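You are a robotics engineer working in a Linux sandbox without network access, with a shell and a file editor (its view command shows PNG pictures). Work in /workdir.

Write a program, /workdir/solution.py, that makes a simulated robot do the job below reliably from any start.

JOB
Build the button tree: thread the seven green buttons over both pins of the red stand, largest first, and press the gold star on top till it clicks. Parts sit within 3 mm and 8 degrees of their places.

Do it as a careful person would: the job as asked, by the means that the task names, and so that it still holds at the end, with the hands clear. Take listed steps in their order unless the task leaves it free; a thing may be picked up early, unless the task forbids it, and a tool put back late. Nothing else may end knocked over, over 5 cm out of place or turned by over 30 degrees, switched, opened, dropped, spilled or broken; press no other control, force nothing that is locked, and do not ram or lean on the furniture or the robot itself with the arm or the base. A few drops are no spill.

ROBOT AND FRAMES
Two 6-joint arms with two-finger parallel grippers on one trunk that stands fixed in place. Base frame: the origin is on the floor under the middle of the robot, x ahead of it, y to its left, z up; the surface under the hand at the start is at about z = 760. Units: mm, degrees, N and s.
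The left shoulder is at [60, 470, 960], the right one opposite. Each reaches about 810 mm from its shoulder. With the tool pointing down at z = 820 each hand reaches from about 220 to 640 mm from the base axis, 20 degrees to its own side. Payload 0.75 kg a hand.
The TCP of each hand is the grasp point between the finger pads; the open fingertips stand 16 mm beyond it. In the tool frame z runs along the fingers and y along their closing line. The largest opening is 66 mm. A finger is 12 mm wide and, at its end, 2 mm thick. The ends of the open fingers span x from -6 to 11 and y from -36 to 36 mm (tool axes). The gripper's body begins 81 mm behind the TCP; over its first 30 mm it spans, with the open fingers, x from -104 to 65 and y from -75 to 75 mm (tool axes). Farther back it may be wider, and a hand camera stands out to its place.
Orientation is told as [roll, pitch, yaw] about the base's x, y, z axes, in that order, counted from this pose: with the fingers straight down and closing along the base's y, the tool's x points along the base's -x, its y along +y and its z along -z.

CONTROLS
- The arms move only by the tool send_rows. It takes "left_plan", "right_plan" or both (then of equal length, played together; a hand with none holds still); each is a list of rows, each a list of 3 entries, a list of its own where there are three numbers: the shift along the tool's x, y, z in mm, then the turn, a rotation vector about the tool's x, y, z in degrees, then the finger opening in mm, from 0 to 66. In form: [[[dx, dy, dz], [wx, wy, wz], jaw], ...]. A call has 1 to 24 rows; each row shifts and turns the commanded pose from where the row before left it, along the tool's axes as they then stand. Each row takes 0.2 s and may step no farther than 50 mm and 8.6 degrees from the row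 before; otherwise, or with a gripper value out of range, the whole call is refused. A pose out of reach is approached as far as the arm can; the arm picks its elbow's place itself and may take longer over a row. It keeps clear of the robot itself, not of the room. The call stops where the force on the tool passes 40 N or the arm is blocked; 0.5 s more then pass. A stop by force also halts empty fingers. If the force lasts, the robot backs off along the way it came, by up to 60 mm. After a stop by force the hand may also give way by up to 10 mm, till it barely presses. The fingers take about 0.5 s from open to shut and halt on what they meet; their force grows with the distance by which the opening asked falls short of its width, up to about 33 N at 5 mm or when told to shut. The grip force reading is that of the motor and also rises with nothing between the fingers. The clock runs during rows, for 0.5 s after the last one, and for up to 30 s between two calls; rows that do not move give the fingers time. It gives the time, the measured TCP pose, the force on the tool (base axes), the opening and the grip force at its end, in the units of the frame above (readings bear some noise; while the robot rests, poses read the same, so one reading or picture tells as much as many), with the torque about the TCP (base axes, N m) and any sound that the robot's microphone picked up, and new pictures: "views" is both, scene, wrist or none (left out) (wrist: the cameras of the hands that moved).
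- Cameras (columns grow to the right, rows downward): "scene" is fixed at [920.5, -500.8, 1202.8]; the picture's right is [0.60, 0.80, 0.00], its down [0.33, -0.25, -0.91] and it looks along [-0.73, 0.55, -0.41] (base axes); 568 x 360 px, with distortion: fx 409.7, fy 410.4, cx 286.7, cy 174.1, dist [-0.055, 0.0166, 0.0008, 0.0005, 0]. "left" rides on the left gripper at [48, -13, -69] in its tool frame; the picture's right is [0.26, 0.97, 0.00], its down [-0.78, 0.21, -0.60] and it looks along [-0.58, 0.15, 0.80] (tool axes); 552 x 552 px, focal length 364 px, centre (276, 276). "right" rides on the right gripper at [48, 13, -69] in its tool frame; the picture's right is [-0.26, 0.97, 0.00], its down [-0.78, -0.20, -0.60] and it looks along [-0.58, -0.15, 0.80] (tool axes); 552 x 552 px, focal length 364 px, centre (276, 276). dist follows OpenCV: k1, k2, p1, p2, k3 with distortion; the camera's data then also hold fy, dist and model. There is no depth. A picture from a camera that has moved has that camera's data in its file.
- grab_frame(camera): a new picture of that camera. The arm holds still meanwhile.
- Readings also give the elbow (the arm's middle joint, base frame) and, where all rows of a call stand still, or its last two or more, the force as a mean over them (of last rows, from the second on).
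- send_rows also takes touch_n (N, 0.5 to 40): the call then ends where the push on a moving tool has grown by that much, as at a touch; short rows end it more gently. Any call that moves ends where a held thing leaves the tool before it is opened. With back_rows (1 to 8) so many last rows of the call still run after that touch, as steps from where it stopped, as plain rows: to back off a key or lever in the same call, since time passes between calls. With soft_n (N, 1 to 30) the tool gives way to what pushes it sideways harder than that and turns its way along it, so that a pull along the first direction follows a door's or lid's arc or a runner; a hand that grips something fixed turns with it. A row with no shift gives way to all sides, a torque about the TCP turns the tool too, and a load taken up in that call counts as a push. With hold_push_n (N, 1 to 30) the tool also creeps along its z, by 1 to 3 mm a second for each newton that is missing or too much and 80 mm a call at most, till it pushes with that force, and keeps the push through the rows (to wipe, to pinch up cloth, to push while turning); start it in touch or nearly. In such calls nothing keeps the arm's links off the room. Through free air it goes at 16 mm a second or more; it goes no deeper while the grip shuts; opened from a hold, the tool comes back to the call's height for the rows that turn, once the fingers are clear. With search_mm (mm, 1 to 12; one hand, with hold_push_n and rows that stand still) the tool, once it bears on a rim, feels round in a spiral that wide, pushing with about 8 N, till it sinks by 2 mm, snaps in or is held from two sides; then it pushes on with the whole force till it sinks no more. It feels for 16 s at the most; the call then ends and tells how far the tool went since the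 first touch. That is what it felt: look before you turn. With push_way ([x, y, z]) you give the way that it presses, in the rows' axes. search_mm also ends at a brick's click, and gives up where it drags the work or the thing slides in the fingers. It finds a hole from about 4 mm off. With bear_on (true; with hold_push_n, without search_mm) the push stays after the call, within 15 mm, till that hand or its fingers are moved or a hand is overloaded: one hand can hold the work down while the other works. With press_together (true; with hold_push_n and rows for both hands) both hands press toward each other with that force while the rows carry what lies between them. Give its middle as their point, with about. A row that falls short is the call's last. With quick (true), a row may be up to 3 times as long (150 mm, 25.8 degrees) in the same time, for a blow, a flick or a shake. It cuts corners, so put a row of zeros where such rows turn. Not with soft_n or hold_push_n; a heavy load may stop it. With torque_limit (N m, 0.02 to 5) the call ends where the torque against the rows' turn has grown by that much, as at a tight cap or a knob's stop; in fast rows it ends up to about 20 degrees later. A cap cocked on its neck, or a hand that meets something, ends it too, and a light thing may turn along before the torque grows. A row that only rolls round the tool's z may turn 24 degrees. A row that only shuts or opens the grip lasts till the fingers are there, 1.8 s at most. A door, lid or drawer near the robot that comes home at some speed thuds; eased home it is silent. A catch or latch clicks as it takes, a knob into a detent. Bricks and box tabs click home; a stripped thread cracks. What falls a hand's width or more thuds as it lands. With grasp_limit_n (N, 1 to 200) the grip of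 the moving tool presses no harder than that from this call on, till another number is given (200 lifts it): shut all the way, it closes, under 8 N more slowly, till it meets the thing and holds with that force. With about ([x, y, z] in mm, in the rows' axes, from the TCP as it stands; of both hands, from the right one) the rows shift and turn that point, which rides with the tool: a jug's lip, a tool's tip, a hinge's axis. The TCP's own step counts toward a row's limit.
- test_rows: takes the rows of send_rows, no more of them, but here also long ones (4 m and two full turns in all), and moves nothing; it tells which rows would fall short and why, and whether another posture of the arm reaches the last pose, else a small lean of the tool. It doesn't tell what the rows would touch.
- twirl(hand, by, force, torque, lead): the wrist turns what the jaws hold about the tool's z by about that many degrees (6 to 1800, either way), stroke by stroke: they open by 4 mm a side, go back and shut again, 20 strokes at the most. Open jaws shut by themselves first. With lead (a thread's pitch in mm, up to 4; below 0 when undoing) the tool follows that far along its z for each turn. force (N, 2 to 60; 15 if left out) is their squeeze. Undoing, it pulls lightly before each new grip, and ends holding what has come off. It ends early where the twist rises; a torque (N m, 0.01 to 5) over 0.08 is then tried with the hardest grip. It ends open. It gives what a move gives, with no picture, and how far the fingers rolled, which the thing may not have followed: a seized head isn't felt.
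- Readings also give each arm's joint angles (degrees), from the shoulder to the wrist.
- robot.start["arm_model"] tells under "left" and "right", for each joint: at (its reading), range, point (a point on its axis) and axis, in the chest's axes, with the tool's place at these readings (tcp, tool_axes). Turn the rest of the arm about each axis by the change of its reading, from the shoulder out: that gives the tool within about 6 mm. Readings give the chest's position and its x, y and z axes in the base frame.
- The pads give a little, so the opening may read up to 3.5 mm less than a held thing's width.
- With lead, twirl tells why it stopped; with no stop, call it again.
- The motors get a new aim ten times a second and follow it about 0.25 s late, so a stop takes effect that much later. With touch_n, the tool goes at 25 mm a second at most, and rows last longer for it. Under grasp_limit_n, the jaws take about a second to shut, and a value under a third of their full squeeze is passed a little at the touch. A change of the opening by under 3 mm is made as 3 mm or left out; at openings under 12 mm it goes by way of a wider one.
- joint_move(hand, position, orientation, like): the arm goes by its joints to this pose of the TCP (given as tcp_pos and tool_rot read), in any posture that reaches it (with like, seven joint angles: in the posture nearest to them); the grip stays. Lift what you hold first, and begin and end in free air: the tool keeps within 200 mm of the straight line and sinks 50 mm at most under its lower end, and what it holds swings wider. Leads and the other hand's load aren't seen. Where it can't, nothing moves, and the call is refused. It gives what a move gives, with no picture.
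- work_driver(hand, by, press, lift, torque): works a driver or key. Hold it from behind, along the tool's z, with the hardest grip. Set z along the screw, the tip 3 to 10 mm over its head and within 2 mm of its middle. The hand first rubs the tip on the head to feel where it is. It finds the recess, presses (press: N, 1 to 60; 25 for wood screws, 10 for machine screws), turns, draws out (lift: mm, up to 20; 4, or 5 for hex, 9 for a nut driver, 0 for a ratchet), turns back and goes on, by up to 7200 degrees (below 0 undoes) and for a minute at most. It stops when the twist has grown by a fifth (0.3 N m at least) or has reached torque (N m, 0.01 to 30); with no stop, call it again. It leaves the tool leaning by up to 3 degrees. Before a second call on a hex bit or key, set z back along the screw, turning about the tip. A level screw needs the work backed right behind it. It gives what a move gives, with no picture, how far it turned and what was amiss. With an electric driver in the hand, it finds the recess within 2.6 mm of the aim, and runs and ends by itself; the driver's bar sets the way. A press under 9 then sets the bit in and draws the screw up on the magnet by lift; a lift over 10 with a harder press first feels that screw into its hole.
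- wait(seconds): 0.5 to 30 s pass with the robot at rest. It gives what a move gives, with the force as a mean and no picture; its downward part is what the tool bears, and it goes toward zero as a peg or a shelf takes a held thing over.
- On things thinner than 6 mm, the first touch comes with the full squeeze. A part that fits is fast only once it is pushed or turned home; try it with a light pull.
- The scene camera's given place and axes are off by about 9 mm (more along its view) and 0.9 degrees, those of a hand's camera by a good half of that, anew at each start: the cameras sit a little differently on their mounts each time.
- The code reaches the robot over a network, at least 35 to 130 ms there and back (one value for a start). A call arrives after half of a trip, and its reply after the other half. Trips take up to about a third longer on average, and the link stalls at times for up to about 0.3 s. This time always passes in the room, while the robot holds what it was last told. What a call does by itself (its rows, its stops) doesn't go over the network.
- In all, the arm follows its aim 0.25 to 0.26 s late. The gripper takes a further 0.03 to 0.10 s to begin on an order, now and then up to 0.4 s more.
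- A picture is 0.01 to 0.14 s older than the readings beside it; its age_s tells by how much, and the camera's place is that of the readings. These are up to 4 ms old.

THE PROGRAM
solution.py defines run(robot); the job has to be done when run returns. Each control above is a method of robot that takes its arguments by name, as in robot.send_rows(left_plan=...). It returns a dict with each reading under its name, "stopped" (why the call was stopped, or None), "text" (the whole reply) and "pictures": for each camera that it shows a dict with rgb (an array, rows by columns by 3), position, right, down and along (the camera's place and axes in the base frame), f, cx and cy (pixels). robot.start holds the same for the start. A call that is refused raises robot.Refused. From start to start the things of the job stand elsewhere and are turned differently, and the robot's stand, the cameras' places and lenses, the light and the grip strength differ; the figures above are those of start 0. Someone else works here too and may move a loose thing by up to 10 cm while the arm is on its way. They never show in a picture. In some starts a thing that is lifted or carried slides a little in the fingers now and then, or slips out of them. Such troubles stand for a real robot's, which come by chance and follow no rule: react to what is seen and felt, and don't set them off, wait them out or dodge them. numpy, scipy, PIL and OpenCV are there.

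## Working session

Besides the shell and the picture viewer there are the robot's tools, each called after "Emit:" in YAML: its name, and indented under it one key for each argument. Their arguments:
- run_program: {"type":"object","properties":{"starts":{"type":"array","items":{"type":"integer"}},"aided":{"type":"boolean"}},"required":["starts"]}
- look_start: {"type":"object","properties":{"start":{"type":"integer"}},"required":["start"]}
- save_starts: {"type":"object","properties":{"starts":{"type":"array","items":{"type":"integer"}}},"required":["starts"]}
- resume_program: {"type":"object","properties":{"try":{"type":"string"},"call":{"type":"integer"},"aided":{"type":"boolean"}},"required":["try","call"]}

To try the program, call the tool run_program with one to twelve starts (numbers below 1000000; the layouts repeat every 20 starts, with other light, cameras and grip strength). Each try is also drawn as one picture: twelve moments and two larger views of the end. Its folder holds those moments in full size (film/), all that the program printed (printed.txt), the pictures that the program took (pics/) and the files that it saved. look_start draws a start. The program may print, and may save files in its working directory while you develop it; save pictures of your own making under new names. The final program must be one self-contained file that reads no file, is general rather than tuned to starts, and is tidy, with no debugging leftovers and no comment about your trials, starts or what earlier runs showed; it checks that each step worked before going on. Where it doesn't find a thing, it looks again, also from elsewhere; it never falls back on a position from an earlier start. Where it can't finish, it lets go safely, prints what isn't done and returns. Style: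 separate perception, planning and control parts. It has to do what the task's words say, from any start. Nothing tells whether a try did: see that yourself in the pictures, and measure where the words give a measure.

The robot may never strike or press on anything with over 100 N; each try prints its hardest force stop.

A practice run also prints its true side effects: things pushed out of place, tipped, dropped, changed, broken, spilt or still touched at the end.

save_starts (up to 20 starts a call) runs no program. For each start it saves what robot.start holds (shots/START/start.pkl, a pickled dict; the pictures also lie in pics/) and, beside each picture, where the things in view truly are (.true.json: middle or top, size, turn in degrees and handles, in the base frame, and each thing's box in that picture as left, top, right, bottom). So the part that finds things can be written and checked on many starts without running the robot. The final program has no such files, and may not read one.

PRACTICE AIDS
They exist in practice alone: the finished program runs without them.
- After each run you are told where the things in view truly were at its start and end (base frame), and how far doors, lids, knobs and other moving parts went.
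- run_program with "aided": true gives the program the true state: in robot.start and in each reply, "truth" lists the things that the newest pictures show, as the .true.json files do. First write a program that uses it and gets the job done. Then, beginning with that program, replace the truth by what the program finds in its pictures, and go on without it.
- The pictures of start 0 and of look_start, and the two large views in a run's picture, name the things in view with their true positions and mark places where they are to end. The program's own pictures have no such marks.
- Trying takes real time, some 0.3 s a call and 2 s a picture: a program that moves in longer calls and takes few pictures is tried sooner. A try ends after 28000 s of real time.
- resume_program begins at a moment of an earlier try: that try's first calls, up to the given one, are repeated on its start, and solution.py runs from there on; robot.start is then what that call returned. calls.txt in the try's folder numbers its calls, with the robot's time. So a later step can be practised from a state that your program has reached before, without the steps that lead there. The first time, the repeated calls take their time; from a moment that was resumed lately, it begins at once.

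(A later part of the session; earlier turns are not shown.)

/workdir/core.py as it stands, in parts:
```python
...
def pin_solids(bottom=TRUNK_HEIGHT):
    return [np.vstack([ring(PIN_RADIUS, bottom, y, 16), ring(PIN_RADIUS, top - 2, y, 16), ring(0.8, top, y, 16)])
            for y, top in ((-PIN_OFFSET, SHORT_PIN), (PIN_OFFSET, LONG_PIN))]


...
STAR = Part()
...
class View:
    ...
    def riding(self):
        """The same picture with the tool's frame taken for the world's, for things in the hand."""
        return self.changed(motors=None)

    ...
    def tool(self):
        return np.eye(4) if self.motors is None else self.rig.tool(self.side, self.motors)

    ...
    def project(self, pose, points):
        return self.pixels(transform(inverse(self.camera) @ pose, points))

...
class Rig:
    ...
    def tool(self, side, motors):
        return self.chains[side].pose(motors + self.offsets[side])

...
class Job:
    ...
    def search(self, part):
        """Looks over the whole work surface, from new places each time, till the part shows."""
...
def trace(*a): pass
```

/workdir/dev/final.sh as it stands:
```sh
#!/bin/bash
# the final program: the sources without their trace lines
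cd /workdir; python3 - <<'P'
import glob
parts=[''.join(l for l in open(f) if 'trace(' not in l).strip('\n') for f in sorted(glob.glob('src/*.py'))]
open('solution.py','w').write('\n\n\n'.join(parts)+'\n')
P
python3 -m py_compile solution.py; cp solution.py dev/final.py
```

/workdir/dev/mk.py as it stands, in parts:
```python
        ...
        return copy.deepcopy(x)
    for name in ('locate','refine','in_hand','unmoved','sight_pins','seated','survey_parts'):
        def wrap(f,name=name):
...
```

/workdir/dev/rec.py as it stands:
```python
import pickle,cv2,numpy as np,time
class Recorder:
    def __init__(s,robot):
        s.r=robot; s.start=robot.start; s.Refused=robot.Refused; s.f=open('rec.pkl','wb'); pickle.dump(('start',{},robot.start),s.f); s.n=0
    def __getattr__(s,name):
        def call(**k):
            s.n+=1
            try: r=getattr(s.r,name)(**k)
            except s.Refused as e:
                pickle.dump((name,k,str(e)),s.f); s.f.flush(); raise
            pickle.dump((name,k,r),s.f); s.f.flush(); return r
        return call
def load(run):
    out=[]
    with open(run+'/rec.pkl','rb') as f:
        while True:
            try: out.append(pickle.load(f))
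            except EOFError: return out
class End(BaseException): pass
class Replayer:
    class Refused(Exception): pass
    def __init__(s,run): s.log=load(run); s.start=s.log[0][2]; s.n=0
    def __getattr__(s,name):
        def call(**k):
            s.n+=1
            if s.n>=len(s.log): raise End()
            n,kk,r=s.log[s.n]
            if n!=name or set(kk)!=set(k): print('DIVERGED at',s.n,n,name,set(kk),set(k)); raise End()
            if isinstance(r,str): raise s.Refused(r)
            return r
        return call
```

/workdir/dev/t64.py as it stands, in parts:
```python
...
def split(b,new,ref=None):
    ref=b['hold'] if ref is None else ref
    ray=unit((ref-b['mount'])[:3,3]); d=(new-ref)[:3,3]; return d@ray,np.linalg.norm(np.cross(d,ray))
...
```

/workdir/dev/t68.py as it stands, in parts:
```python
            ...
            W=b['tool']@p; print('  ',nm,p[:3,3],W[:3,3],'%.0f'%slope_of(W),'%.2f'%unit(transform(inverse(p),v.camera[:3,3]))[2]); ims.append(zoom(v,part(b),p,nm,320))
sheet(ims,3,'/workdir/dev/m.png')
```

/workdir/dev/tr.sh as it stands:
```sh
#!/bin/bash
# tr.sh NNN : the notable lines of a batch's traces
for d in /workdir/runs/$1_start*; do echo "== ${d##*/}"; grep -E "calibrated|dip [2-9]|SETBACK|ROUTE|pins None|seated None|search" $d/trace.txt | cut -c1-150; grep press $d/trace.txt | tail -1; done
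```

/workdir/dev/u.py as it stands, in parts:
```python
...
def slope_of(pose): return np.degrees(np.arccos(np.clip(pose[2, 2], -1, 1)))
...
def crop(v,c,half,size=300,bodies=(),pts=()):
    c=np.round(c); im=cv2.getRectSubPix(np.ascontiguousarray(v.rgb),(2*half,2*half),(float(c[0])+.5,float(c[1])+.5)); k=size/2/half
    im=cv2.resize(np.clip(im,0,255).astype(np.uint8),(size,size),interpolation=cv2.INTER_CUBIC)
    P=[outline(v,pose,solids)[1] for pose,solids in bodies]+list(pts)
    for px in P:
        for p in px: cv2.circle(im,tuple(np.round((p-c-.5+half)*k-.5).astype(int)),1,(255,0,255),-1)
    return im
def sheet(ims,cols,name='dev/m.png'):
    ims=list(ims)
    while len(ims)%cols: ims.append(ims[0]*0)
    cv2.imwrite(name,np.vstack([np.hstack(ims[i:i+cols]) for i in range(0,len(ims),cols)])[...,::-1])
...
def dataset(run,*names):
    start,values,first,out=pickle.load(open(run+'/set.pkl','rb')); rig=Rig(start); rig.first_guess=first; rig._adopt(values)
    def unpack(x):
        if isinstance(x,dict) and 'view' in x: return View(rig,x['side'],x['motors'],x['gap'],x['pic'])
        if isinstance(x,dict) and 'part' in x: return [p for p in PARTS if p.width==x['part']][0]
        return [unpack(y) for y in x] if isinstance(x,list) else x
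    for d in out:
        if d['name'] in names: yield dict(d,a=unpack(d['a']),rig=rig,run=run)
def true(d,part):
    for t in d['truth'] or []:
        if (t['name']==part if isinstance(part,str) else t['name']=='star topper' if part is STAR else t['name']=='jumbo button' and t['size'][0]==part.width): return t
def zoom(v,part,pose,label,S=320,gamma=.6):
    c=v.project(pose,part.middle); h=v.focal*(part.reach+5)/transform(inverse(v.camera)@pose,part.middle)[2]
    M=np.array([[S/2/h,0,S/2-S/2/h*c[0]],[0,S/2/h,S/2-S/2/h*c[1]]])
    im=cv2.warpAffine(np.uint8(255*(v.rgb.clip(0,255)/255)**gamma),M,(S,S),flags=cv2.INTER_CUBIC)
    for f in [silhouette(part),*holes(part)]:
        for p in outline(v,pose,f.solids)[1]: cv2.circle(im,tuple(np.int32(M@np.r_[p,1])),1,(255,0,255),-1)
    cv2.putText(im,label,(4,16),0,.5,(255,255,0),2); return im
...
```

Emit:
run_program:
  starts: [31010,41011,51012,61013,71014,81015,91016,101017,111018,121019,131020,141026]
  aided: true

```text
start 31010: the program ran to its end; ended at 519 s after 244 calls; force stops 0; side effects: none; picture: runs/021_start31010/film.png
truly, at the start (base frame, mm): jumbo button middle [433.0, -51.0, 774.0], turned -49.0 degrees; jumbo button middle [329.0, 192.0, 774.0], turned -116.0 degrees; jumbo button middle [318.0, 72.0, 774.0], turned -78.0 degrees; jumbo button middle [271.0, -264.0, 773.0], turned 29.0 degrees; jumbo button middle [271.0, -107.0, 774.0], turned 13.0 degrees; jumbo button middle [394.0, -251.0, 774.0], turned 142.0 degrees; jumbo button middle [263.0, 7.0, 771.0], turned -39.0 degrees; star topper middle [465.0, -275.0, 775.0], turned -5.0 degrees; tree stand middle [415.0, 50.0, 842.0], turned -90.0 degrees; button tree board middle [375.0, 50.0, 769.0],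 turned -90.0 degrees; foam square sheet middle [589.0, 230.0, 763.0], turned -73.0 degrees; paper top hat middle [631.0, 51.0, 764.0], turned -3.0 degrees; white card scrap middle [645.0, 51.0, 762.0], its own corners [[615.0, 114.0, 762.0], [610.0, -13.0, 762.0], [683.0, -12.0, 762.0], [681.0, 115.0, 762.0]], 100% lying open; clear tape runner cap middle [678.0, 169.0, 768.0], turned 46.0 degrees
truly, at the end (base frame, mm): jumbo button middle [415.0, 51.0, 840.0], turned -91.0 degrees; jumbo button middle [415.0, 51.0, 850.0], turned 89.0 degrees; jumbo button middle [415.0, 51.0, 860.0], turned -91.0 degrees; jumbo button middle [415.0, 51.0, 870.0], turned 89.0 degrees; jumbo button middle [415.0, 51.0, 880.0], turned 89.0 degrees; jumbo button middle [415.0, 51.0, 890.0], turned 89.0 degrees; jumbo button middle [415.0, 51.0, 900.0], turned 86.0 degrees; star topper middle [415.0, 51.0, 931.0], turned 90.0 degrees; snow stamp middle [535.0, -470.0, 773.0], turned -88.0 degrees; joy stamp middle [590.0, -445.0, 773.0], turned -85.0 degrees; noel stamp middle [585.0, -510.0, 773.0], turned -98.0 degrees; foam square sheet middle [589.0, 230.0, 763.0], turned -73.0 degrees; wash brush middle [615.0, -593.0, 765.0], turned -90.0 degrees; tree stand middle [415.0, 51.0, 842.0], turned -91.0 degrees
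Done: the seven buttons are threaded and the star has clicked home.

start 41011: the program ran to its end; ended at 410 s after 197 calls; force stops 0; side effects: none; picture: runs/021_start41011/film.png
truly, at the start (base frame, mm): jumbo button middle [461.0, -183.0, 774.0], turned -164.0 degrees; jumbo button middle [469.0, 63.0, 774.0], turned 107.0 degrees; jumbo button middle [284.0, 26.0, 774.0], turned -19.0 degrees; jumbo button middle [312.0, -297.0, 774.0], turned -134.0 degrees; jumbo button middle [315.0, -162.0, 774.0], turned -131.0 degrees; jumbo button middle [338.0, -376.0, 774.0], turned -16.0 degrees; jumbo button middle [390.0, -2.0, 774.0], turned -20.0 degrees; star topper middle [353.0, -225.0, 779.0], turned 101.0 degrees; tree stand middle [415.0, -100.0, 842.0], turned -90.0 degrees; button tree board middle [375.0, -100.0, 769.0], turned -90.0 degrees; paper top hat middle [631.0, -98.0, 764.0], turned -3.0 degrees; white card scrap middle [645.0, -99.0, 762.0], its own corners [[615.0, -35.0, 762.0], [610.0, -163.0, 762.0], [683.0, -162.0, 762.0], [681.0, -35.0, 762.0]], 100% lying open; foam square sheet middle [589.0, 80.0, 763.0], turned -73.0 degrees
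truly, at the end (base frame, mm): jumbo button middle [414.0, -102.0, 840.0], turned 93.0 degrees; jumbo button middle [414.0, -102.0, 850.0], turned 95.0 degrees; jumbo button middle [415.0, -102.0, 860.0], turned -87.0 degrees; jumbo button middle [415.0, -102.0, 870.0], turned 93.0 degrees; jumbo button middle [415.0, -102.0, 880.0], turned -87.0 degrees; jumbo button middle [415.0, -102.0, 890.0], turned 93.0 degrees; jumbo button middle [415.0, -102.0, 900.0], turned 93.0 degrees; star topper middle [415.0, -102.0, 931.0], turned 96.0 degrees; snow stamp middle [535.0, -620.0, 773.0], turned -88.0 degrees; tree stand middle [415.0, -102.0, 842.0], turned -87.0 degrees; joy stamp middle [590.0, -595.0, 773.0], turned -85.0 degrees; button tree board middle [375.0, -100.0, 769.0], turned -90.0 degrees; noel stamp middle [585.0, -660.0, 773.0], turned -98.0 degrees
Trying again: the right arm was stopped (stopped in row 4 (right hand): the held thing left the tool).
Done: the seven buttons are threaded and the star has clicked home.

start 51012: the program ran to its end; ended at 441 s after 211 calls; force stops 0; side effects: none; picture: runs/021_start51012/film.png
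truly, at the start (base frame, mm): jumbo button middle [363.0, -235.0, 772.0], turned 22.0 degrees; jumbo button middle [425.0, 228.0, 774.0], turned -115.0 degrees; jumbo button middle [439.0, 140.0, 774.0], turned 40.0 degrees; jumbo button middle [361.0, -21.0, 771.0], turned -124.0 degrees; jumbo button middle [383.0, -118.0, 774.0], turned 113.0 degrees; jumbo button middle [445.0, -4.0, 774.0], turned -130.0 degrees; jumbo button middle [362.0, 201.0, 770.0], turned -92.0 degrees; star topper middle [434.0, -179.0, 779.0], turned -136.0 degrees; tree stand middle [515.0, 50.0, 842.0], turned -90.0 degrees; button tree board middle [475.0, 50.0, 769.0], turned -90.0 degrees
truly, at the end (base frame, mm): jumbo button middle [513.0, 51.0, 840.0], turned 90.0 degrees; jumbo button middle [513.0, 51.0, 850.0], turned -90.0 degrees; jumbo button middle [513.0, 51.0, 860.0], turned 90.0 degrees; jumbo button middle [514.0, 51.0, 870.0], turned -86.0 degrees; jumbo button middle [514.0, 51.0, 880.0], turned 91.0 degrees; jumbo button middle [514.0, 51.0, 890.0], turned -89.0 degrees; jumbo button middle [514.0, 51.0, 900.0], turned 91.0 degrees; star topper middle [514.0, 51.0, 931.0], turned 90.0 degrees; snow stamp middle [635.0, -470.0, 773.0], turned -88.0 degrees
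Done: the seven buttons are threaded and the star has clicked home.

start 61013: the program ran to its end; ended at 502 s after 231 calls; force stops 0; side effects: none; picture: runs/021_start61013/film.png
truly, at the start (base frame, mm): jumbo button middle [489.0, -199.0, 774.0], turned 108.0 degrees; jumbo button middle [338.0, 197.0, 774.0], turned 3.0 degrees; jumbo button middle [379.0, -81.0, 774.0], turned 109.0 degrees; jumbo button middle [477.0, -387.0, 774.0], turned -62.0 degrees; jumbo button middle [490.0, 155.0, 774.0], turned -47.0 degrees; jumbo button middle [341.0, -148.0, 774.0], turned 79.0 degrees; jumbo button middle [394.0, 164.0, 774.0], turned 66.0 degrees; star topper middle [352.0, -432.0, 770.0], turned 84.0 degrees; tree stand middle [465.0, -100.0, 842.0], turned -90.0 degrees; button tree board middle [425.0, -100.0, 769.0], turned -90.0 degrees
truly, at the end (base frame, mm): jumbo button middle [463.0, -101.0, 840.0], turned 90.0 degrees; jumbo button middle [463.0, -101.0, 850.0], turned 90.0 degrees; jumbo button middle [463.0, -101.0, 860.0], turned 90.0 degrees; jumbo button middle [463.0, -101.0, 870.0], turned 90.0 degrees; jumbo button middle [463.0, -101.0, 880.0], turned 90.0 degrees; jumbo button middle [463.0, -101.0, 890.0], turned -90.0 degrees; jumbo button middle [463.0, -101.0, 900.0], turned -90.0 degrees; star topper middle [463.0, -101.0, 931.0], turned 92.0 degrees; snow stamp middle [585.0, -620.0, 773.0], turned -88.0 degrees; tree stand middle [463.0, -101.0, 842.0], turned -90.0 degrees; button tree board middle [425.0, -100.0, 769.0], turned -90.0 degrees; red card front middle [645.0, 515.0, 760.0], turned -87.0 degrees
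Done: the seven buttons are threaded and the star has clicked home.

start 71014: the program ran to its end; ended at 477 s after 220 calls; force stops 0; side effects: none; picture: runs/021_start71014/film.png
truly, at the start (base frame, mm): jumbo button middle [324.0, -204.0, 774.0], turned 3.0 degrees; jumbo button middle [313.0, 105.0, 772.0], turned -152.0 degrees; jumbo button middle [355.0, 275.0, 774.0], turned -173.0 degrees; jumbo button middle [386.0, 68.0, 774.0], turned -176.0 degrees; jumbo button middle [434.0, -20.0, 774.0], turned 121.0 degrees; jumbo button middle [352.0, -84.0, 774.0], turned 132.0 degrees; jumbo button middle [395.0, 178.0, 774.0], turned -93.0 degrees; star topper middle [557.0, -211.0, 770.0], turned 40.0 degrees; tree stand middle [465.0, 100.0, 842.0], turned -90.0 degrees; button tree board middle [425.0, 100.0, 769.0], turned -90.0 degrees; foam square sheet middle [639.0, 280.0, 763.0], turned -73.0 degrees
truly, at the end (base frame, mm): jumbo button middle [464.0, 101.0, 840.0], turned 89.0 degrees; jumbo button middle [464.0, 101.0, 850.0], turned 89.0 degrees; jumbo button middle [464.0, 101.0, 860.0], turned 89.0 degrees; jumbo button middle [464.0, 101.0, 870.0], turned 89.0 degrees; jumbo button middle [464.0, 101.0, 880.0], turned 89.0 degrees; jumbo button middle [464.0, 101.0, 890.0], turned 89.0 degrees; jumbo button middle [465.0, 101.0, 900.0], turned -90.0 degrees; star topper middle [465.0, 100.0, 931.0], turned 87.0 degrees; snow stamp middle [585.0, -420.0, 773.0], turned -88.0 degrees; noel stamp middle [635.0, -460.0, 773.0], turned -98.0 degrees; joy stamp middle [640.0, -395.0, 773.0], turned -85.0 degrees; tree stand middle [465.0, 100.0, 842.0], turned -91.0 degrees; button tree board middle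 [425.0, 100.0, 769.0], turned -90.0 degrees
Done: the seven buttons are threaded and the star has clicked home.

start 81015: the program ran to its end; ended at 481 s after 225 calls; force stops 0; side effects: none; picture: runs/021_start81015/film.png
truly, at the start (base frame, mm): jumbo button middle [408.0, -172.0, 774.0], turned -106.0 degrees; jumbo button middle [389.0, 76.0, 774.0], turned -33.0 degrees; jumbo button middle [422.0, -26.0, 774.0], turned -140.0 degrees; jumbo button middle [528.0, 28.0, 774.0], turned -167.0 degrees; jumbo button middle [480.0, 116.0, 774.0], turned 54.0 degrees; jumbo button middle [394.0, -285.0, 774.0], turned 115.0 degrees; jumbo button middle [499.0, 205.0, 774.0], turned 89.0 degrees; star topper middle [549.0, -354.0, 778.0], turned -62.0 degrees; tree stand middle [515.0, -50.0, 842.0], turned -90.0 degrees; button tree board middle [475.0, -50.0, 769.0], turned -90.0 degrees
truly, at the end (base frame, mm): jumbo button middle [513.0, -50.0, 840.0], turned 86.0 degrees; jumbo button middle [513.0, -51.0, 850.0], turned -89.0 degrees; jumbo button middle [514.0, -51.0, 860.0], turned -89.0 degrees; jumbo button middle [513.0, -51.0, 870.0], turned -89.0 degrees; jumbo button middle [513.0, -51.0, 880.0], turned 91.0 degrees; jumbo button middle [513.0, -51.0, 890.0], turned -89.0 degrees; jumbo button middle [513.0, -51.0, 900.0], turned -89.0 degrees; star topper middle [514.0, -50.0, 931.0], turned 92.0 degrees; snow stamp middle [635.0, -570.0, 773.0], turned -88.0 degrees
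Done: the seven buttons are threaded and the star has clicked home.

start 91016: the program ran to its end; ended at 467 s after 216 calls; force stops 0; side effects: none; picture: runs/021_start91016/film.png
truly, at the start (base frame, mm): jumbo button middle [368.0, -98.0, 774.0], turned 176.0 degrees; jumbo button middle [440.0, 164.0, 774.0], turned 153.0 degrees; jumbo button middle [316.0, 212.0, 772.0], turned -27.0 degrees; jumbo button middle [339.0, -338.0, 774.0], turned -58.0 degrees; jumbo button middle [466.0, -203.0, 774.0], turned -165.0 degrees; jumbo button middle [450.0, -282.0, 774.0], turned 48.0 degrees; jumbo button middle [339.0, 96.0, 774.0], turned 110.0 degrees; star topper middle [401.0, -359.0, 779.0], turned -91.0 degrees; tree stand middle [465.0, -100.0, 842.0], turned -90.0 degrees; button tree board middle [425.0, -100.0, 769.0], turned -90.0 degrees; foam square sheet middle [639.0, 80.0, 763.0], turned -73.0 degrees
truly, at the end (base frame, mm): jumbo button middle [463.0, -101.0, 840.0], turned -90.0 degrees; jumbo button middle [463.0, -101.0, 850.0], turned 90.0 degrees; jumbo button middle [463.0, -101.0, 860.0], turned -90.0 degrees; jumbo button middle [463.0, -101.0, 870.0], turned 90.0 degrees; jumbo button middle [463.0, -101.0, 880.0], turned 90.0 degrees; jumbo button middle [463.0, -101.0, 890.0], turned -90.0 degrees; jumbo button middle [463.0, -101.0, 900.0], turned 90.0 degrees; star topper middle [464.0, -101.0, 931.0], turned 95.0 degrees; snow stamp middle [585.0, -620.0, 773.0], turned -88.0 degrees; tree stand middle [464.0, -101.0, 842.0], turned -90.0 degrees; button tree board middle [425.0, -100.0, 769.0], turned -90.0 degrees
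Done: the seven buttons are threaded and the star has clicked home.

start 101017: the program ran to its end; ended at 512 s after 230 calls; force stops 0; side effects: none; picture: runs/021_start101017/film.png
truly, at the start (base frame, mm): jumbo button middle [461.0, -214.0, 774.0], turned 13.0 degrees; jumbo button middle [453.0, 262.0, 774.0], turned 25.0 degrees; jumbo button middle [321.0, 113.0, 774.0], turned 102.0 degrees; jumbo button middle [258.0, -77.0, 771.0], turned 29.0 degrees; jumbo button middle [489.0, 49.0, 771.0], turned -106.0 degrees; jumbo button middle [296.0, 38.0, 774.0], turned 141.0 degrees; jumbo button middle [331.0, -61.0, 774.0], turned 132.0 degrees; star topper middle [248.0, -136.0, 770.0], turned -176.0 degrees; tree stand middle [415.0, -50.0, 842.0], turned -90.0 degrees; button tree board middle [375.0, -50.0, 769.0], turned -90.0 degrees; foam square backing paper middle [570.0, 122.0, 764.0], turned -73.0 degrees; foam square backing paper middle [573.0, 109.0, 765.0], turned -73.0 degrees; foam square sheet middle [589.0, 130.0, 763.0], turned -73.0 degrees; paper top hat middle [631.0, -48.0, 764.0], turned -3.0 degrees; clear tape runner cap middle [678.0, 69.0, 768.0], turned 46.0 degrees; white card scrap middle [645.0, -49.0, 762.0], its own corners [[615.0, 15.0, 762.0], [610.0, -113.0, 762.0], [683.0, -112.0, 762.0], [681.0, 15.0, 762.0]], 100% lying open
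truly, at the end (base frame, mm): jumbo button middle [415.0, -52.0, 840.0], turned -90.0 degrees; jumbo button middle [415.0, -52.0, 850.0], turned 90.0 degrees; jumbo button middle [415.0, -52.0, 860.0], turned 90.0 degrees; jumbo button middle [415.0, -52.0, 870.0], turned -90.0 degrees; jumbo button middle [415.0, -52.0, 880.0], turned -90.0 degrees; jumbo button middle [415.0, -52.0, 890.0], turned 90.0 degrees; jumbo button middle [415.0, -52.0, 900.0], turned -90.0 degrees; star topper middle [415.0, -51.0, 931.0], turned 91.0 degrees; snow stamp middle [535.0, -570.0, 773.0], turned -88.0 degrees; joy stamp middle [590.0, -545.0, 773.0], turned -85.0 degrees; noel stamp middle [585.0, -610.0, 773.0], turned -98.0 degrees
Trying again: the 58 mm button is no longer where it was seen.
Done: the seven buttons are threaded and the star has clicked home.

start 111018: the program ran to its end; ended at 529 s after 241 calls; force stops 0; side effects: none; picture: runs/021_start111018/film.png
truly, at the start (base frame, mm): jumbo button middle [493.0, -260.0, 771.0], turned -45.0 degrees; jumbo button middle [430.0, 252.0, 774.0], turned -134.0 degrees; jumbo button middle [463.0, -117.0, 774.0], turned -161.0 degrees; jumbo button middle [300.0, -270.0, 774.0], turned 61.0 degrees; jumbo button middle [495.0, 24.0, 770.0], turned -76.0 degrees; jumbo button middle [485.0, 114.0, 772.0], turned -86.0 degrees; jumbo button middle [361.0, -105.0, 774.0], turned 6.0 degrees; star topper middle [295.0, 43.0, 779.0], turned 17.0 degrees; tree stand middle [415.0, 0.0, 842.0], turned -90.0 degrees; button tree board middle [375.0, 0.0, 769.0], turned -90.0 degrees; foam square backing paper middle [573.0, 159.0, 765.0], turned -73.0 degrees; foam square backing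 paper middle [567.0, 204.0, 763.0], turned -73.0 degrees; foam square sheet middle [589.0, 180.0, 763.0], turned -73.0 degrees; paper top hat middle [631.0, 1.0, 764.0], turned -3.0 degrees; white card scrap middle [645.0, 1.0, 762.0], its own corners [[615.0, 64.0, 762.0], [610.0, -63.0, 762.0], [683.0, -62.0, 762.0], [681.0, 65.0, 762.0]], 100% lying open; clear tape runner cap middle [678.0, 119.0, 768.0], turned 46.0 degrees
truly, at the end (base frame, mm): jumbo button middle [416.0, -3.0, 840.0], turned -90.0 degrees; jumbo button middle [416.0, -3.0, 850.0], turned -90.0 degrees; jumbo button middle [416.0, -3.0, 860.0], turned 90.0 degrees; jumbo button middle [417.0, -2.0, 870.0], turned -90.0 degrees; jumbo button middle [417.0, -2.0, 880.0], turned -90.0 degrees; jumbo button middle [417.0, -2.0, 890.0], turned -90.0 degrees; jumbo button middle [417.0, -2.0, 900.0], turned -90.0 degrees; star topper middle [417.0, -2.0, 931.0], turned 93.0 degrees; snow stamp middle [535.0, -520.0, 773.0], turned -88.0 degrees; joy stamp middle [590.0, -495.0, 773.0], turned -85.0 degrees; noel stamp middle [585.0, -560.0, 773.0], turned -98.0 degrees; red card front middle [595.0, 615.0, 760.0], turned -87.0 degrees
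Done: the seven buttons are threaded and the star has clicked home.

start 121019: the program ran to its end; ended at 460 s after 213 calls; force stops 0; side effects: none; picture: runs/021_start121019/film.png
truly, at the start (base frame, mm): jumbo button middle [292.0, -188.0, 774.0], turned -5.0 degrees; jumbo button middle [484.0, 65.0, 773.0], turned 77.0 degrees; jumbo button middle [395.0, 138.0, 774.0], turned -158.0 degrees; jumbo button middle [315.0, -93.0, 774.0], turned 168.0 degrees; jumbo button middle [273.0, 60.0, 774.0], turned -77.0 degrees; jumbo button middle [392.0, -400.0, 774.0], turned 118.0 degrees; jumbo button middle [307.0, -30.0, 774.0], turned -34.0 degrees; star topper middle [448.0, -46.0, 779.0], turned -132.0 degrees; tree stand middle [415.0, -150.0, 842.0], turned -90.0 degrees; foam square backing paper middle [567.0, 54.0, 763.0], turned -73.0 degrees; foam square backing paper middle [570.0, 42.0, 764.0], turned -73.0 degrees; button tree board middle [375.0, -150.0, 769.0], turned -90.0 degrees; foam square backing paper middle [570.0, 22.0, 764.0], turned -73.0 degrees; foam square backing paper middle [571.0, 15.0, 764.0], turned -73.0 degrees; foam square backing paper middle [579.0, 11.0, 765.0], turned -73.0 degrees; foam square sheet middle [589.0, 30.0, 763.0], turned -73.0 degrees
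truly, at the end (base frame, mm): jumbo button middle [414.0, -151.0, 840.0], turned -90.0 degrees; jumbo button middle [414.0, -151.0, 850.0], turned -90.0 degrees; jumbo button middle [414.0, -151.0, 860.0], turned 90.0 degrees; jumbo button middle [414.0, -151.0, 870.0], turned -90.0 degrees; jumbo button middle [414.0, -151.0, 880.0], turned -90.0 degrees; jumbo button middle [414.0, -151.0, 890.0], turned 90.0 degrees; jumbo button middle [414.0, -151.0, 900.0], turned 94.0 degrees; star topper middle [414.0, -151.0, 931.0], turned 91.0 degrees; tree stand middle [414.0, -151.0, 842.0], turned -90.0 degrees; button tree board middle [375.0, -150.0, 769.0], turned -90.0 degrees; red card front middle [595.0, 465.0, 760.0], turned -87.0 degrees; snow stamp middle [535.0, -670.0, 773.0], turned -88.0 degrees; joy stamp middle [590.0, -645.0, 773.0], turned -85.0 degrees
Done: the seven buttons are threaded and the star has clicked home.

start 131020: the program ran to its end; ended at 471 s after 201 calls; force stops 0; side effects: none; picture: runs/021_start131020/film.png
truly, at the start (base frame, mm): jumbo button middle [423.0, 32.0, 774.0], turned -89.0 degrees; jumbo button middle [544.0, -188.0, 771.0], turned 97.0 degrees; jumbo button middle [350.0, -37.0, 774.0], turned 111.0 degrees; jumbo button middle [375.0, -306.0, 774.0], turned -64.0 degrees; jumbo button middle [392.0, 180.0, 774.0], turned -129.0 degrees; jumbo button middle [533.0, -34.0, 773.0], turned 106.0 degrees; jumbo button middle [342.0, -95.0, 774.0], turned -166.0 degrees; star topper middle [350.0, -178.0, 779.0], turned -154.0 degrees; tree stand middle [465.0, -100.0, 842.0], turned -90.0 degrees; button tree board middle [425.0, -100.0, 769.0], turned -90.0 degrees; paper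 top hat middle [681.0, -99.0, 764.0], turned -3.0 degrees; white card scrap middle [695.0, -99.0, 762.0], its own corners [[665.0, -36.0, 762.0], [660.0, -163.0, 762.0], [733.0, -162.0, 762.0], [731.0, -35.0, 762.0]], 100% lying open; foam square sheet middle [639.0, 80.0, 763.0], turned -73.0 degrees
truly, at the end (base frame, mm): jumbo button middle [463.0, -101.0, 840.0], turned -89.0 degrees; jumbo button middle [463.0, -101.0, 850.0], turned 91.0 degrees; jumbo button middle [463.0, -101.0, 860.0], turned 91.0 degrees; jumbo button middle [463.0, -101.0, 870.0], turned 91.0 degrees; jumbo button middle [463.0, -101.0, 880.0], turned 91.0 degrees; jumbo button middle [463.0, -101.0, 890.0], turned 91.0 degrees; jumbo button middle [464.0, -101.0, 900.0], turned -87.0 degrees; star topper middle [464.0, -101.0, 931.0], turned 92.0 degrees; snow stamp middle [585.0, -620.0, 773.0], turned -88.0 degrees; tree stand middle [464.0, -101.0, 842.0], turned -89.0 degrees; button tree board middle [425.0, -100.0, 769.0], turned -90.0 degrees
Done: the seven buttons are threaded and the star has clicked home.

start 141026: the program ran to its end; ended at 389 s after 189 calls; force stops 0; side effects: none; picture: runs/021_start141026/film.png
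truly, at the start (base frame, mm): jumbo button middle [486.0, -186.0, 774.0], turned 97.0 degrees; jumbo button middle [389.0, 378.0, 774.0], turned -21.0 degrees; jumbo button middle [354.0, 178.0, 774.0], turned -81.0 degrees; jumbo button middle [496.0, -27.0, 774.0], turned -5.0 degrees; jumbo button middle [457.0, 191.0, 774.0], turned -123.0 degrees; jumbo button middle [343.0, -67.0, 774.0], turned -78.0 degrees; jumbo button middle [534.0, 190.0, 772.0], turned -42.0 degrees; star topper middle [310.0, 84.0, 774.0], turned 146.0 degrees; tree stand middle [465.0, 100.0, 842.0], turned -90.0 degrees; button tree board middle [425.0, 100.0, 769.0], turned -90.0 degrees; foam square sheet middle [639.0, 280.0, 763.0], turned -73.0 degrees; paper top hat middle [681.0, 101.0, 764.0], turned -3.0 degrees; white card scrap middle [695.0, 101.0, 762.0], its own corners [[665.0, 164.0, 762.0], [660.0, 37.0, 762.0], [733.0, 38.0, 762.0], [731.0, 165.0, 762.0]], 100% lying open
truly, at the end (base frame, mm): jumbo button middle [464.0, 101.0, 840.0], turned -91.0 degrees; jumbo button middle [464.0, 101.0, 850.0], turned 89.0 degrees; jumbo button middle [464.0, 101.0, 860.0], turned 89.0 degrees; jumbo button middle [464.0, 101.0, 870.0], turned -91.0 degrees; jumbo button middle [464.0, 101.0, 880.0], turned -91.0 degrees; jumbo button middle [464.0, 101.0, 890.0], turned -91.0 degrees; jumbo button middle [464.0, 101.0, 900.0], turned -91.0 degrees; star topper middle [464.0, 100.0, 931.0], turned 91.0 degrees; snow stamp middle [585.0, -420.0, 773.0], turned -88.0 degrees; noel stamp middle [635.0, -460.0, 773.0], turned -98.0 degrees; tree stand middle [464.0, 100.0, 842.0], turned -91.0 degrees; joy stamp middle [640.0, -395.0, 773.0], turned -85.0 degrees;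 button tree board middle [425.0, 100.0, 769.0], turned -90.0 degrees
Done: the seven buttons are threaded and the star has clicked home.
```

```bash
cd /workdir; dev/tr.sh 021 | cut -c1-140 | head -70; echo; for d in runs/021_start*; do awk -v r=${d##*start} '/ pick /{ if ($6<0.8) print r,$0 } /seated/{ if ($3<0.65) print r,$0}' $d/trace.txt; done | cut -c1-140 | head -30; echo; python3 - <<'E'
import re,glob,numpy as np
for d in sorted(glob.glob('/workdir/runs/021_start*')):
    last=''
    for l in open(d+'/trace.txt'):
        if ' pick ' in l: last=' '.join(l.split()[2:5])
        m=re.search(r'hold \[(.*)\]',l)
        if m:
            v=np.array(m.group(1).split(),float)
            if np.linalg.norm(v[:3])>2.5 or np.linalg.norm(v[3:])>8: print(d[-10:],last,l.strip())
E
```

```text
== 021_start101017
23 calibrated 0.95 1.0 [423.7 -55.  769.1] -0.09
28 SETBACK the 58 mm button is no longer where it was seen
41 search 58 [58, 52, 46, 40, 35, 30, 25, 24]
226   press 14 [424.7 -55.9 959.2] [-5.7 -4.7 13.6] 1
== 021_start111018
23 calibrated 0.97 0.97 [411.7  -6.1 768.9] -1.44
237   press 26 [415.5  -9.9 960.2] [ 2.2  3.  18.6] 1
== 021_start121019
24 calibrated 0.94 0.98 [ 416.7 -147.7  768.1] -0.05
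182   dip 2 [ -0.1   0.4 -11.   -1.3   1.3   0.5] [0.9 1.1 3.2]
209   press 18 [ 421.8 -148.8  959.1] [-4.  -3.8 19.2] 1
== 021_start131020
24 calibrated 0.96 0.97 [467.2 -98.6 769.7] 0.04
127 ROUTE 2.39 [468.9  -6.7 852.5] [532.5 -26.1 823.2] 20.34 11.09
197   press 14 [468.  -98.4 959.6] [-5.5 -5.2 14.3] 1
== 021_start141026
23 calibrated 0.93 0.99 [465.5 101.8 770.2] 0.06
185   press 18 [468.3 103.2 959.8] [-1.8  0.5 18.3] 1
== 021_start31010
22 calibrated 0.97 0.89 [418.9  58.  769.4] 0.38
240   press 14 [421.   57.9 958.9] [-3.9  6.5 15. ] 1
== 021_start41011
24 calibrated 0.96 0.96 [416.5 -96.9 768.8] 0.29
155 SETBACK the right arm was stopped (stopped in row 4 (right hand): the held thing left the tool)
171 search 24 [24]
193   press 14 [418.4 -97.2 958.7] [ 1.1  1.3 18.8] 1
== 021_start51012
22 calibrated 0.96 0.98 [514.4  57.4 769.4] 0.38
207   press 18 [509.3  58.3 959.6] [ 6.5 -8.3 20.9] 1
== 021_start61013
24 calibrated 0.97 0.98 [462.4 -99.1 772.3] 0.6
227   press 18 [465.8 -99.9 962.6] [-3.3 -2.6 16.5] 1
== 021_start71014
22 calibrated 0.92 0.88 [460.9  95.9 768.7] -0.5
64   pins None
75   pins None
216   press 18 [465.4  94.9 959.1] [-0.8  1.8 18.6] 1
== 021_start81015
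23 calibrated 0.96 0.98 [508.2 -54.1 768.8] -0.33
221   press 18 [506.2 -55.4 959.3] [ 1.6  2.1 19.3] 1
== 021_start91016
24 calibrated 0.96 0.83 [ 468.6 -102.6  770. ] 0.08
212   press 14 [ 470.7 -103.6  959.8] [-2.8 -1.8 17. ] 1

101017 29   seated 0.1 [ 0.1 -0.  10.7] 7.18
101017 30   seated 0.18 [ 0.1 -0.1  6.2] 4.97
101017 31   seated 0.1 [ 0.8 -0.4  0.9] 1.09
101017 203 pick 24 right direct 0.66 [-0.4  0.9 -3.8  0.1 -0.3  0. ]
111018 73   seated 0.64 [ 0.6 -1.  -0.5] 1.2
41011 159   seated 0.06 [-0.3 -0.2  0.3] 0.08
41011 160   seated 0.1 [-0.   1.4  4.9] 4.25
41011 161   seated 0.04 [-0.1  0.1  3.7] 2.99
71014 180 pick 24 right relay 0.77 [0.7 1.1 2.  0.5 0.9 0.5]
71014 195 pick 24 left direct 0.77 [-0.6  0.1  0.1  0.3 -0.7  0.1]

tart101017 24 right direct 209   hold [ 1.7  0.1 -3.   0.6  4.7 -0.9]
tart121019 52 left relay 49   hold [ 2.2  0.   3.7 -0.9  0.1  0.7]
tart121019 24 right direct 192   hold [-1.1  0.2 -4.   6.3 19.9  3.7]
tart141026 40 left direct 103   hold [ 4.1 -0.2  2.1 -1.3  1.1 -1.3]
tart141026 25 left direct 151   hold [ 0.8 -0.  -3.6 -3.4 -0.1  0.9]
tart141026 25 left direct 152   hold [ 0.2 -0.8 -0.2  5.8 -3.   5.7]
start41011 52 right direct 53   hold [ 2.5  0.1  1.6  1.7 -0.1  3.4]
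start51012 46 left direct 82   hold [ 1.5  0.1  3.5 -1.3  2.  -0.2]
```

```bash
cd /workdir; (timeout 560 python3 dev/mk.py runs/021_start101017 runs/021_start71014 runs/021_start111018 runs/021_start131020 runs/021_start31010 runs/021_start41011 >/dev/null 2>&1 & timeout 560 python3 dev/mk.py runs/021_start121019 runs/021_start141026 runs/021_start51012 runs/021_start61013 runs/021_start81015 runs/021_start91016 >/dev/null 2>&1; wait); cd dev; cat > t69.py <<'E'
from u import *
ims=[]; R='/workdir/runs/021_start'
def full(v,l): im=cv2.resize(np.uint8(v.rgb),(256,256),interpolation=cv2.INTER_AREA); cv2.putText(im,l,(4,16),0,.5,(255,255,0),2); return im
for d in dataset(R+'101017','locate','refine'):
    a=d['a']
    if d['n']<30 and d['name']=='locate': print(d['n'],a[2],d['r'] is None,true(d,a[1])); ims+=[full(v,str(d['n'])) for v in a[0]]
    if d['n']==203: ims.append(zoom(a[0][0],STAR,d['r']['pose'],'203',256)); print(a[2][:3,3],true(d,STAR))
for d in dataset(R+'71014','sight_pins'):
    if d['r'] is None: v,st,k,load=d['a']; ims.append(crop(v,v.project(st,[0,0,115.]),100,256,[(st,pin_solids(66+10*k))])); ims.append(crop(v,v.project(st,[0,0,115.]),100,256))
for d in dataset(R+'121019','in_hand'):
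    if d['a'][1] is STAR: print(d['n'],true(d,STAR),slope_of(d['a'][0].tool@d['r'])); ims+=[zoom(d['a'][0].riding(),STAR,h,str(d['n']),256) for h in (d['a'][2],d['r'])]
sheet(ims[:15],5,'/workdir/dev/m.png')
E
python3 t69.py | cut -c1-220; sed -n '/^6[0-9] /p;/^7[0-9] /p;/^8[0-2] /p' ../runs/021_start71014/trace.txt | cut -c1-130
```

```text
26 [ 468.45 -219.49  774.  ] True {'name': 'jumbo button', 'centre': [372.0, -170.0, 774.0], 'size': [58.0, 58.0, 10.0], 'yaw': 10.0, 'tilt': 0, 'foot_top_z': [769.0, 779.0]}
28 [ 468.45 -219.49  774.  ] True {'name': 'jumbo button', 'centre': [372.0, -170.0, 774.0], 'size': [58.0, 58.0, 10.0], 'yaw': 10.0, 'tilt': 0, 'foot_top_z': [769.0, 779.0]}
[ 256.9  -164.89  774.75] {'name': 'star topper', 'centre': [248.0, -136.0, 770.0], 'size': [40.0, 24.0, 50.0], 'yaw': -176.0, 'tilt': 99, 'foot_top_z': [752.0, 787.0]}
192 {'name': 'star topper', 'centre': [450.0, -44.0, 807.0], 'size': [40.0, 24.0, 50.0], 'yaw': -134.0, 'tilt': 118, 'foot_top_z': [784.0, 830.0]} 117.6550756199943
194 {'name': 'star topper', 'centre': [413.0, -152.0, 964.0], 'size': [40.0, 24.0, 50.0], 'yaw': 89.0, 'tilt': 2, 'foot_top_z': [938.0, 990.0]} 2.6963662707246883
60   reach [ 0.3 -0.1  0.4  0.1 -0.1  0.3]
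61   grip 50.4
62   hold [ 0.2 -0.2 -0.   0.2 -0.3 -0.1]
64   pins None
73 stand 1.18 [(28, 0.0), (27, 0.22), (29, 1.0)]
73 find_stand [ 0.1 -0.1 -0.   0.   0.   0. ]
75   pins None
78   trimmed [-0.3  0.9 -0.6]
79   dip 0 [ -0.9  -0.5 -10.3   0.7   0.9   0.2] [0.7 1.  3.1]
81   down [-0.1 -0.4  1.3] [ 12.2 -11.3  -2. ]
```

View /workdir/dev/m.png

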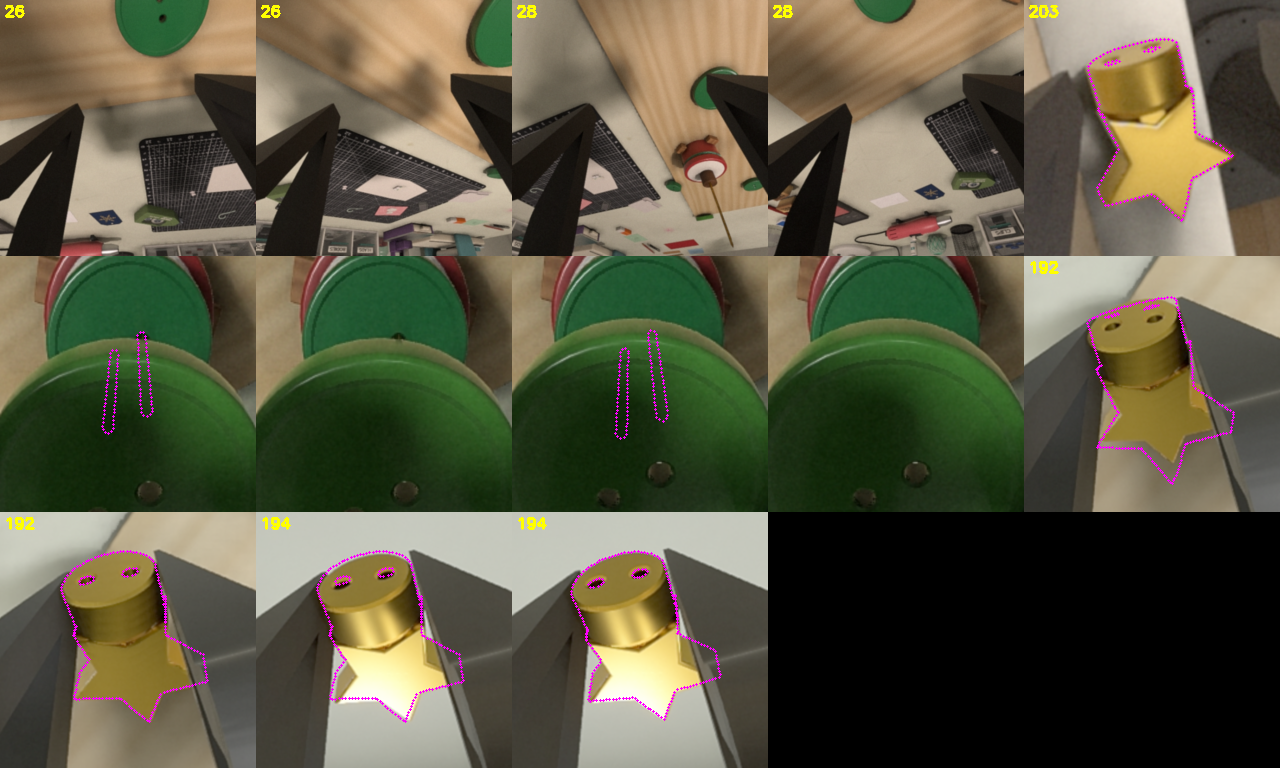

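```bash
cd /workdir; dev/final.sh; grep -c 'trace\|truth\|pickle\|open(' solution.py; awk 'length>120' solution.py | head -5; wc -l solution.py; md5sum solution.py; grep -n '#' solution.py | grep -v '^[0-9]*:# ---' | cut -c1-150; sed -n '/def approach/,/def measure_hold/p' solution.py
```

```text
0
1696 solution.py
6da3a43fcb6e351ae2b049dc9428e9b9  solution.py
111:DECK_X, DECK_Z = 185.0, 840.0                     # the front edge and the top of the robot's own deck
112:SEARCH_AREA = ((200.0, -620.0), (680.0, 620.0))   # the low and high corner of where parts are looked for
113:BOARD_AREA = ((-145.0, 65.0), (-310.0, 310.0))    # x and y ranges about the stand's place on the board
115:# The stand's frame is at its foot, with the pins side by side and the longer one toward +y.
120:# A button's frame is at its middle, with z through its face and the holes along y.
123:HOLE_RADIUS, HOLE_DEPTH = 2.2, 0.7    # of the dark spot that a hole shows as
125:# The star's frame is under its hub, with z toward its top and the holes along y.
127:HUB_PROFILE = ((11.3, 0.0), (11.8, 0.5), (11.8, 10.7), (8.8, 13.7))    # radius, z
129:STAR_SHOULDERS = 37.0                 # the level upper edges of its side points
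134:FINGER_SECTIONS = [(FINGER_TIP_Z, *FINGER_TIP_X, 1.5), (-58.0, -14.7, 23.7, 31.0)]    # z, x from, x to, thickness
442:# wanted picks points of the outline; bloom is by how many pixels all of it may show too far in or out.
444:MOST_BLOOM = 1.0    # an outline that is farther in or out belongs to a thing of another size
627:HOLE_GRID = 0.25    # the pitch at which a button's face is sampled
856:# A hold is the part's pose in the tool's frame; only final holds serve for threading.
858:Plan = namedtuple('Plan', 'side hold width spot')    # spot: where to lay the part down, or None for the pins
860:HOVER = 35.0    # the height from which the hand comes straight down
932:    PLENTY = 20.0    # a margin beyond this is no better
1138:    FRICTION = np.array([0.33, 0.72, 0.33, 0.0, 0.0, 0.25])      # half the dead band of each joint
1139:    COMPLIANCE = np.array([0.23, 0.23, 0.23, 1.0, 0.9, 2.0])    # degrees that a joint gives for 1 N m
1305:    SURVEY = ((260, 350), (410, 350), (400, 120), (260, 110))    # x, and y toward the arm's own side
1306:    VARIATIONS = ((0, 0, 0), (30, -70, 25), (-30, 90, -20), (60, -20, -35), (0, -110, 0))    # its shifts and turn
1308:                   ((170, 25, 25), (170, -25, 25), (160, 0, 30)))    # distance, turn and lean
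1313:             (1.6, 1.5), (-1.6, -1.5), (1.6, -1.5), (-1.6, 1.5))    # of each dip, along and across the camera's view
1314:    CAUGHT = {'button': 6.0, 'star': 4.4}    # a part this far below the long pin's top has both pins in it
1335:    # Getting about
1363:    # Looking
1473:    # Handling
1505:        hold[1, 3] = plan.hold[1, 3]    # the fingers centre what they close on
1624:                    self.planner.loose.pop(part, None)    # takes stock of all that lies about
    def approach(self, part, plan):
        """Hovers over a part and measures it from there; gives the plan, made anew if the part is turned otherwise."""
        for _ in range(3):
            arm, pose = self.use(plan.side), self.planner.loose[part]
            arm.jaw = float(opening_for(plan.width))
            view = self.go(arm, lifted(pose @ inverse(plan.hold), HOVER), part, look=True)
            seen = refine([view], part, pose, [1.5, 1.5, 1.5, 0.5, 0.5, 0.5], [view.hidden([self.tree])], (8, 4, 3))
            if seen.quality < 0.6 or np.linalg.norm(difference(seen.pose, pose)[:3]) > 5:
                break
            self.planner.loose[part] = seen.pose
            if np.linalg.norm(difference(seen.pose, pose)[3:]) < 10:
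                return plan._replace(hold=plan.hold @ frame(axes=pose[:3, :3].T @ seen.pose[:3, :3]))
            plan = self.planner.plan(part, self.failed_grips)
            if plan is None:
                break
        self.failed_grips.append(arm.pose[:3, 1])
        raise Setback(f'{part.name} does not lie as it was seen')

    def pick(self, part, plan):
        arm, pose = self.arms[plan.side], self.planner.loose[part]
        goal = pose @ inverse(plan.hold)
        arm.settle(lifted(goal, 15), within=2.0)
        arm.settle(goal, within=1.5)
        arm.grip(0)
        if not -4.2 < arm.gap - plan.width < 2.2:
            self.failed_grips.append(goal[:3, 1])
            arm.grip(opening_for(plan.width))
            arm.line(lifted(goal, HOVER))
            raise Setback(f'the fingers missed {part.name}')
        hold = inverse(arm.pose) @ pose
        hold[1, 3] = plan.hold[1, 3]    # the fingers centre what they close on
        self.held = Held(arm, part, hold, plan.width)
        del self.planner.loose[part]
        arm.line(lifted(arm.pose, HOVER), step=12, look=True)
        self.measure_hold()

    def measure_hold(self):
```

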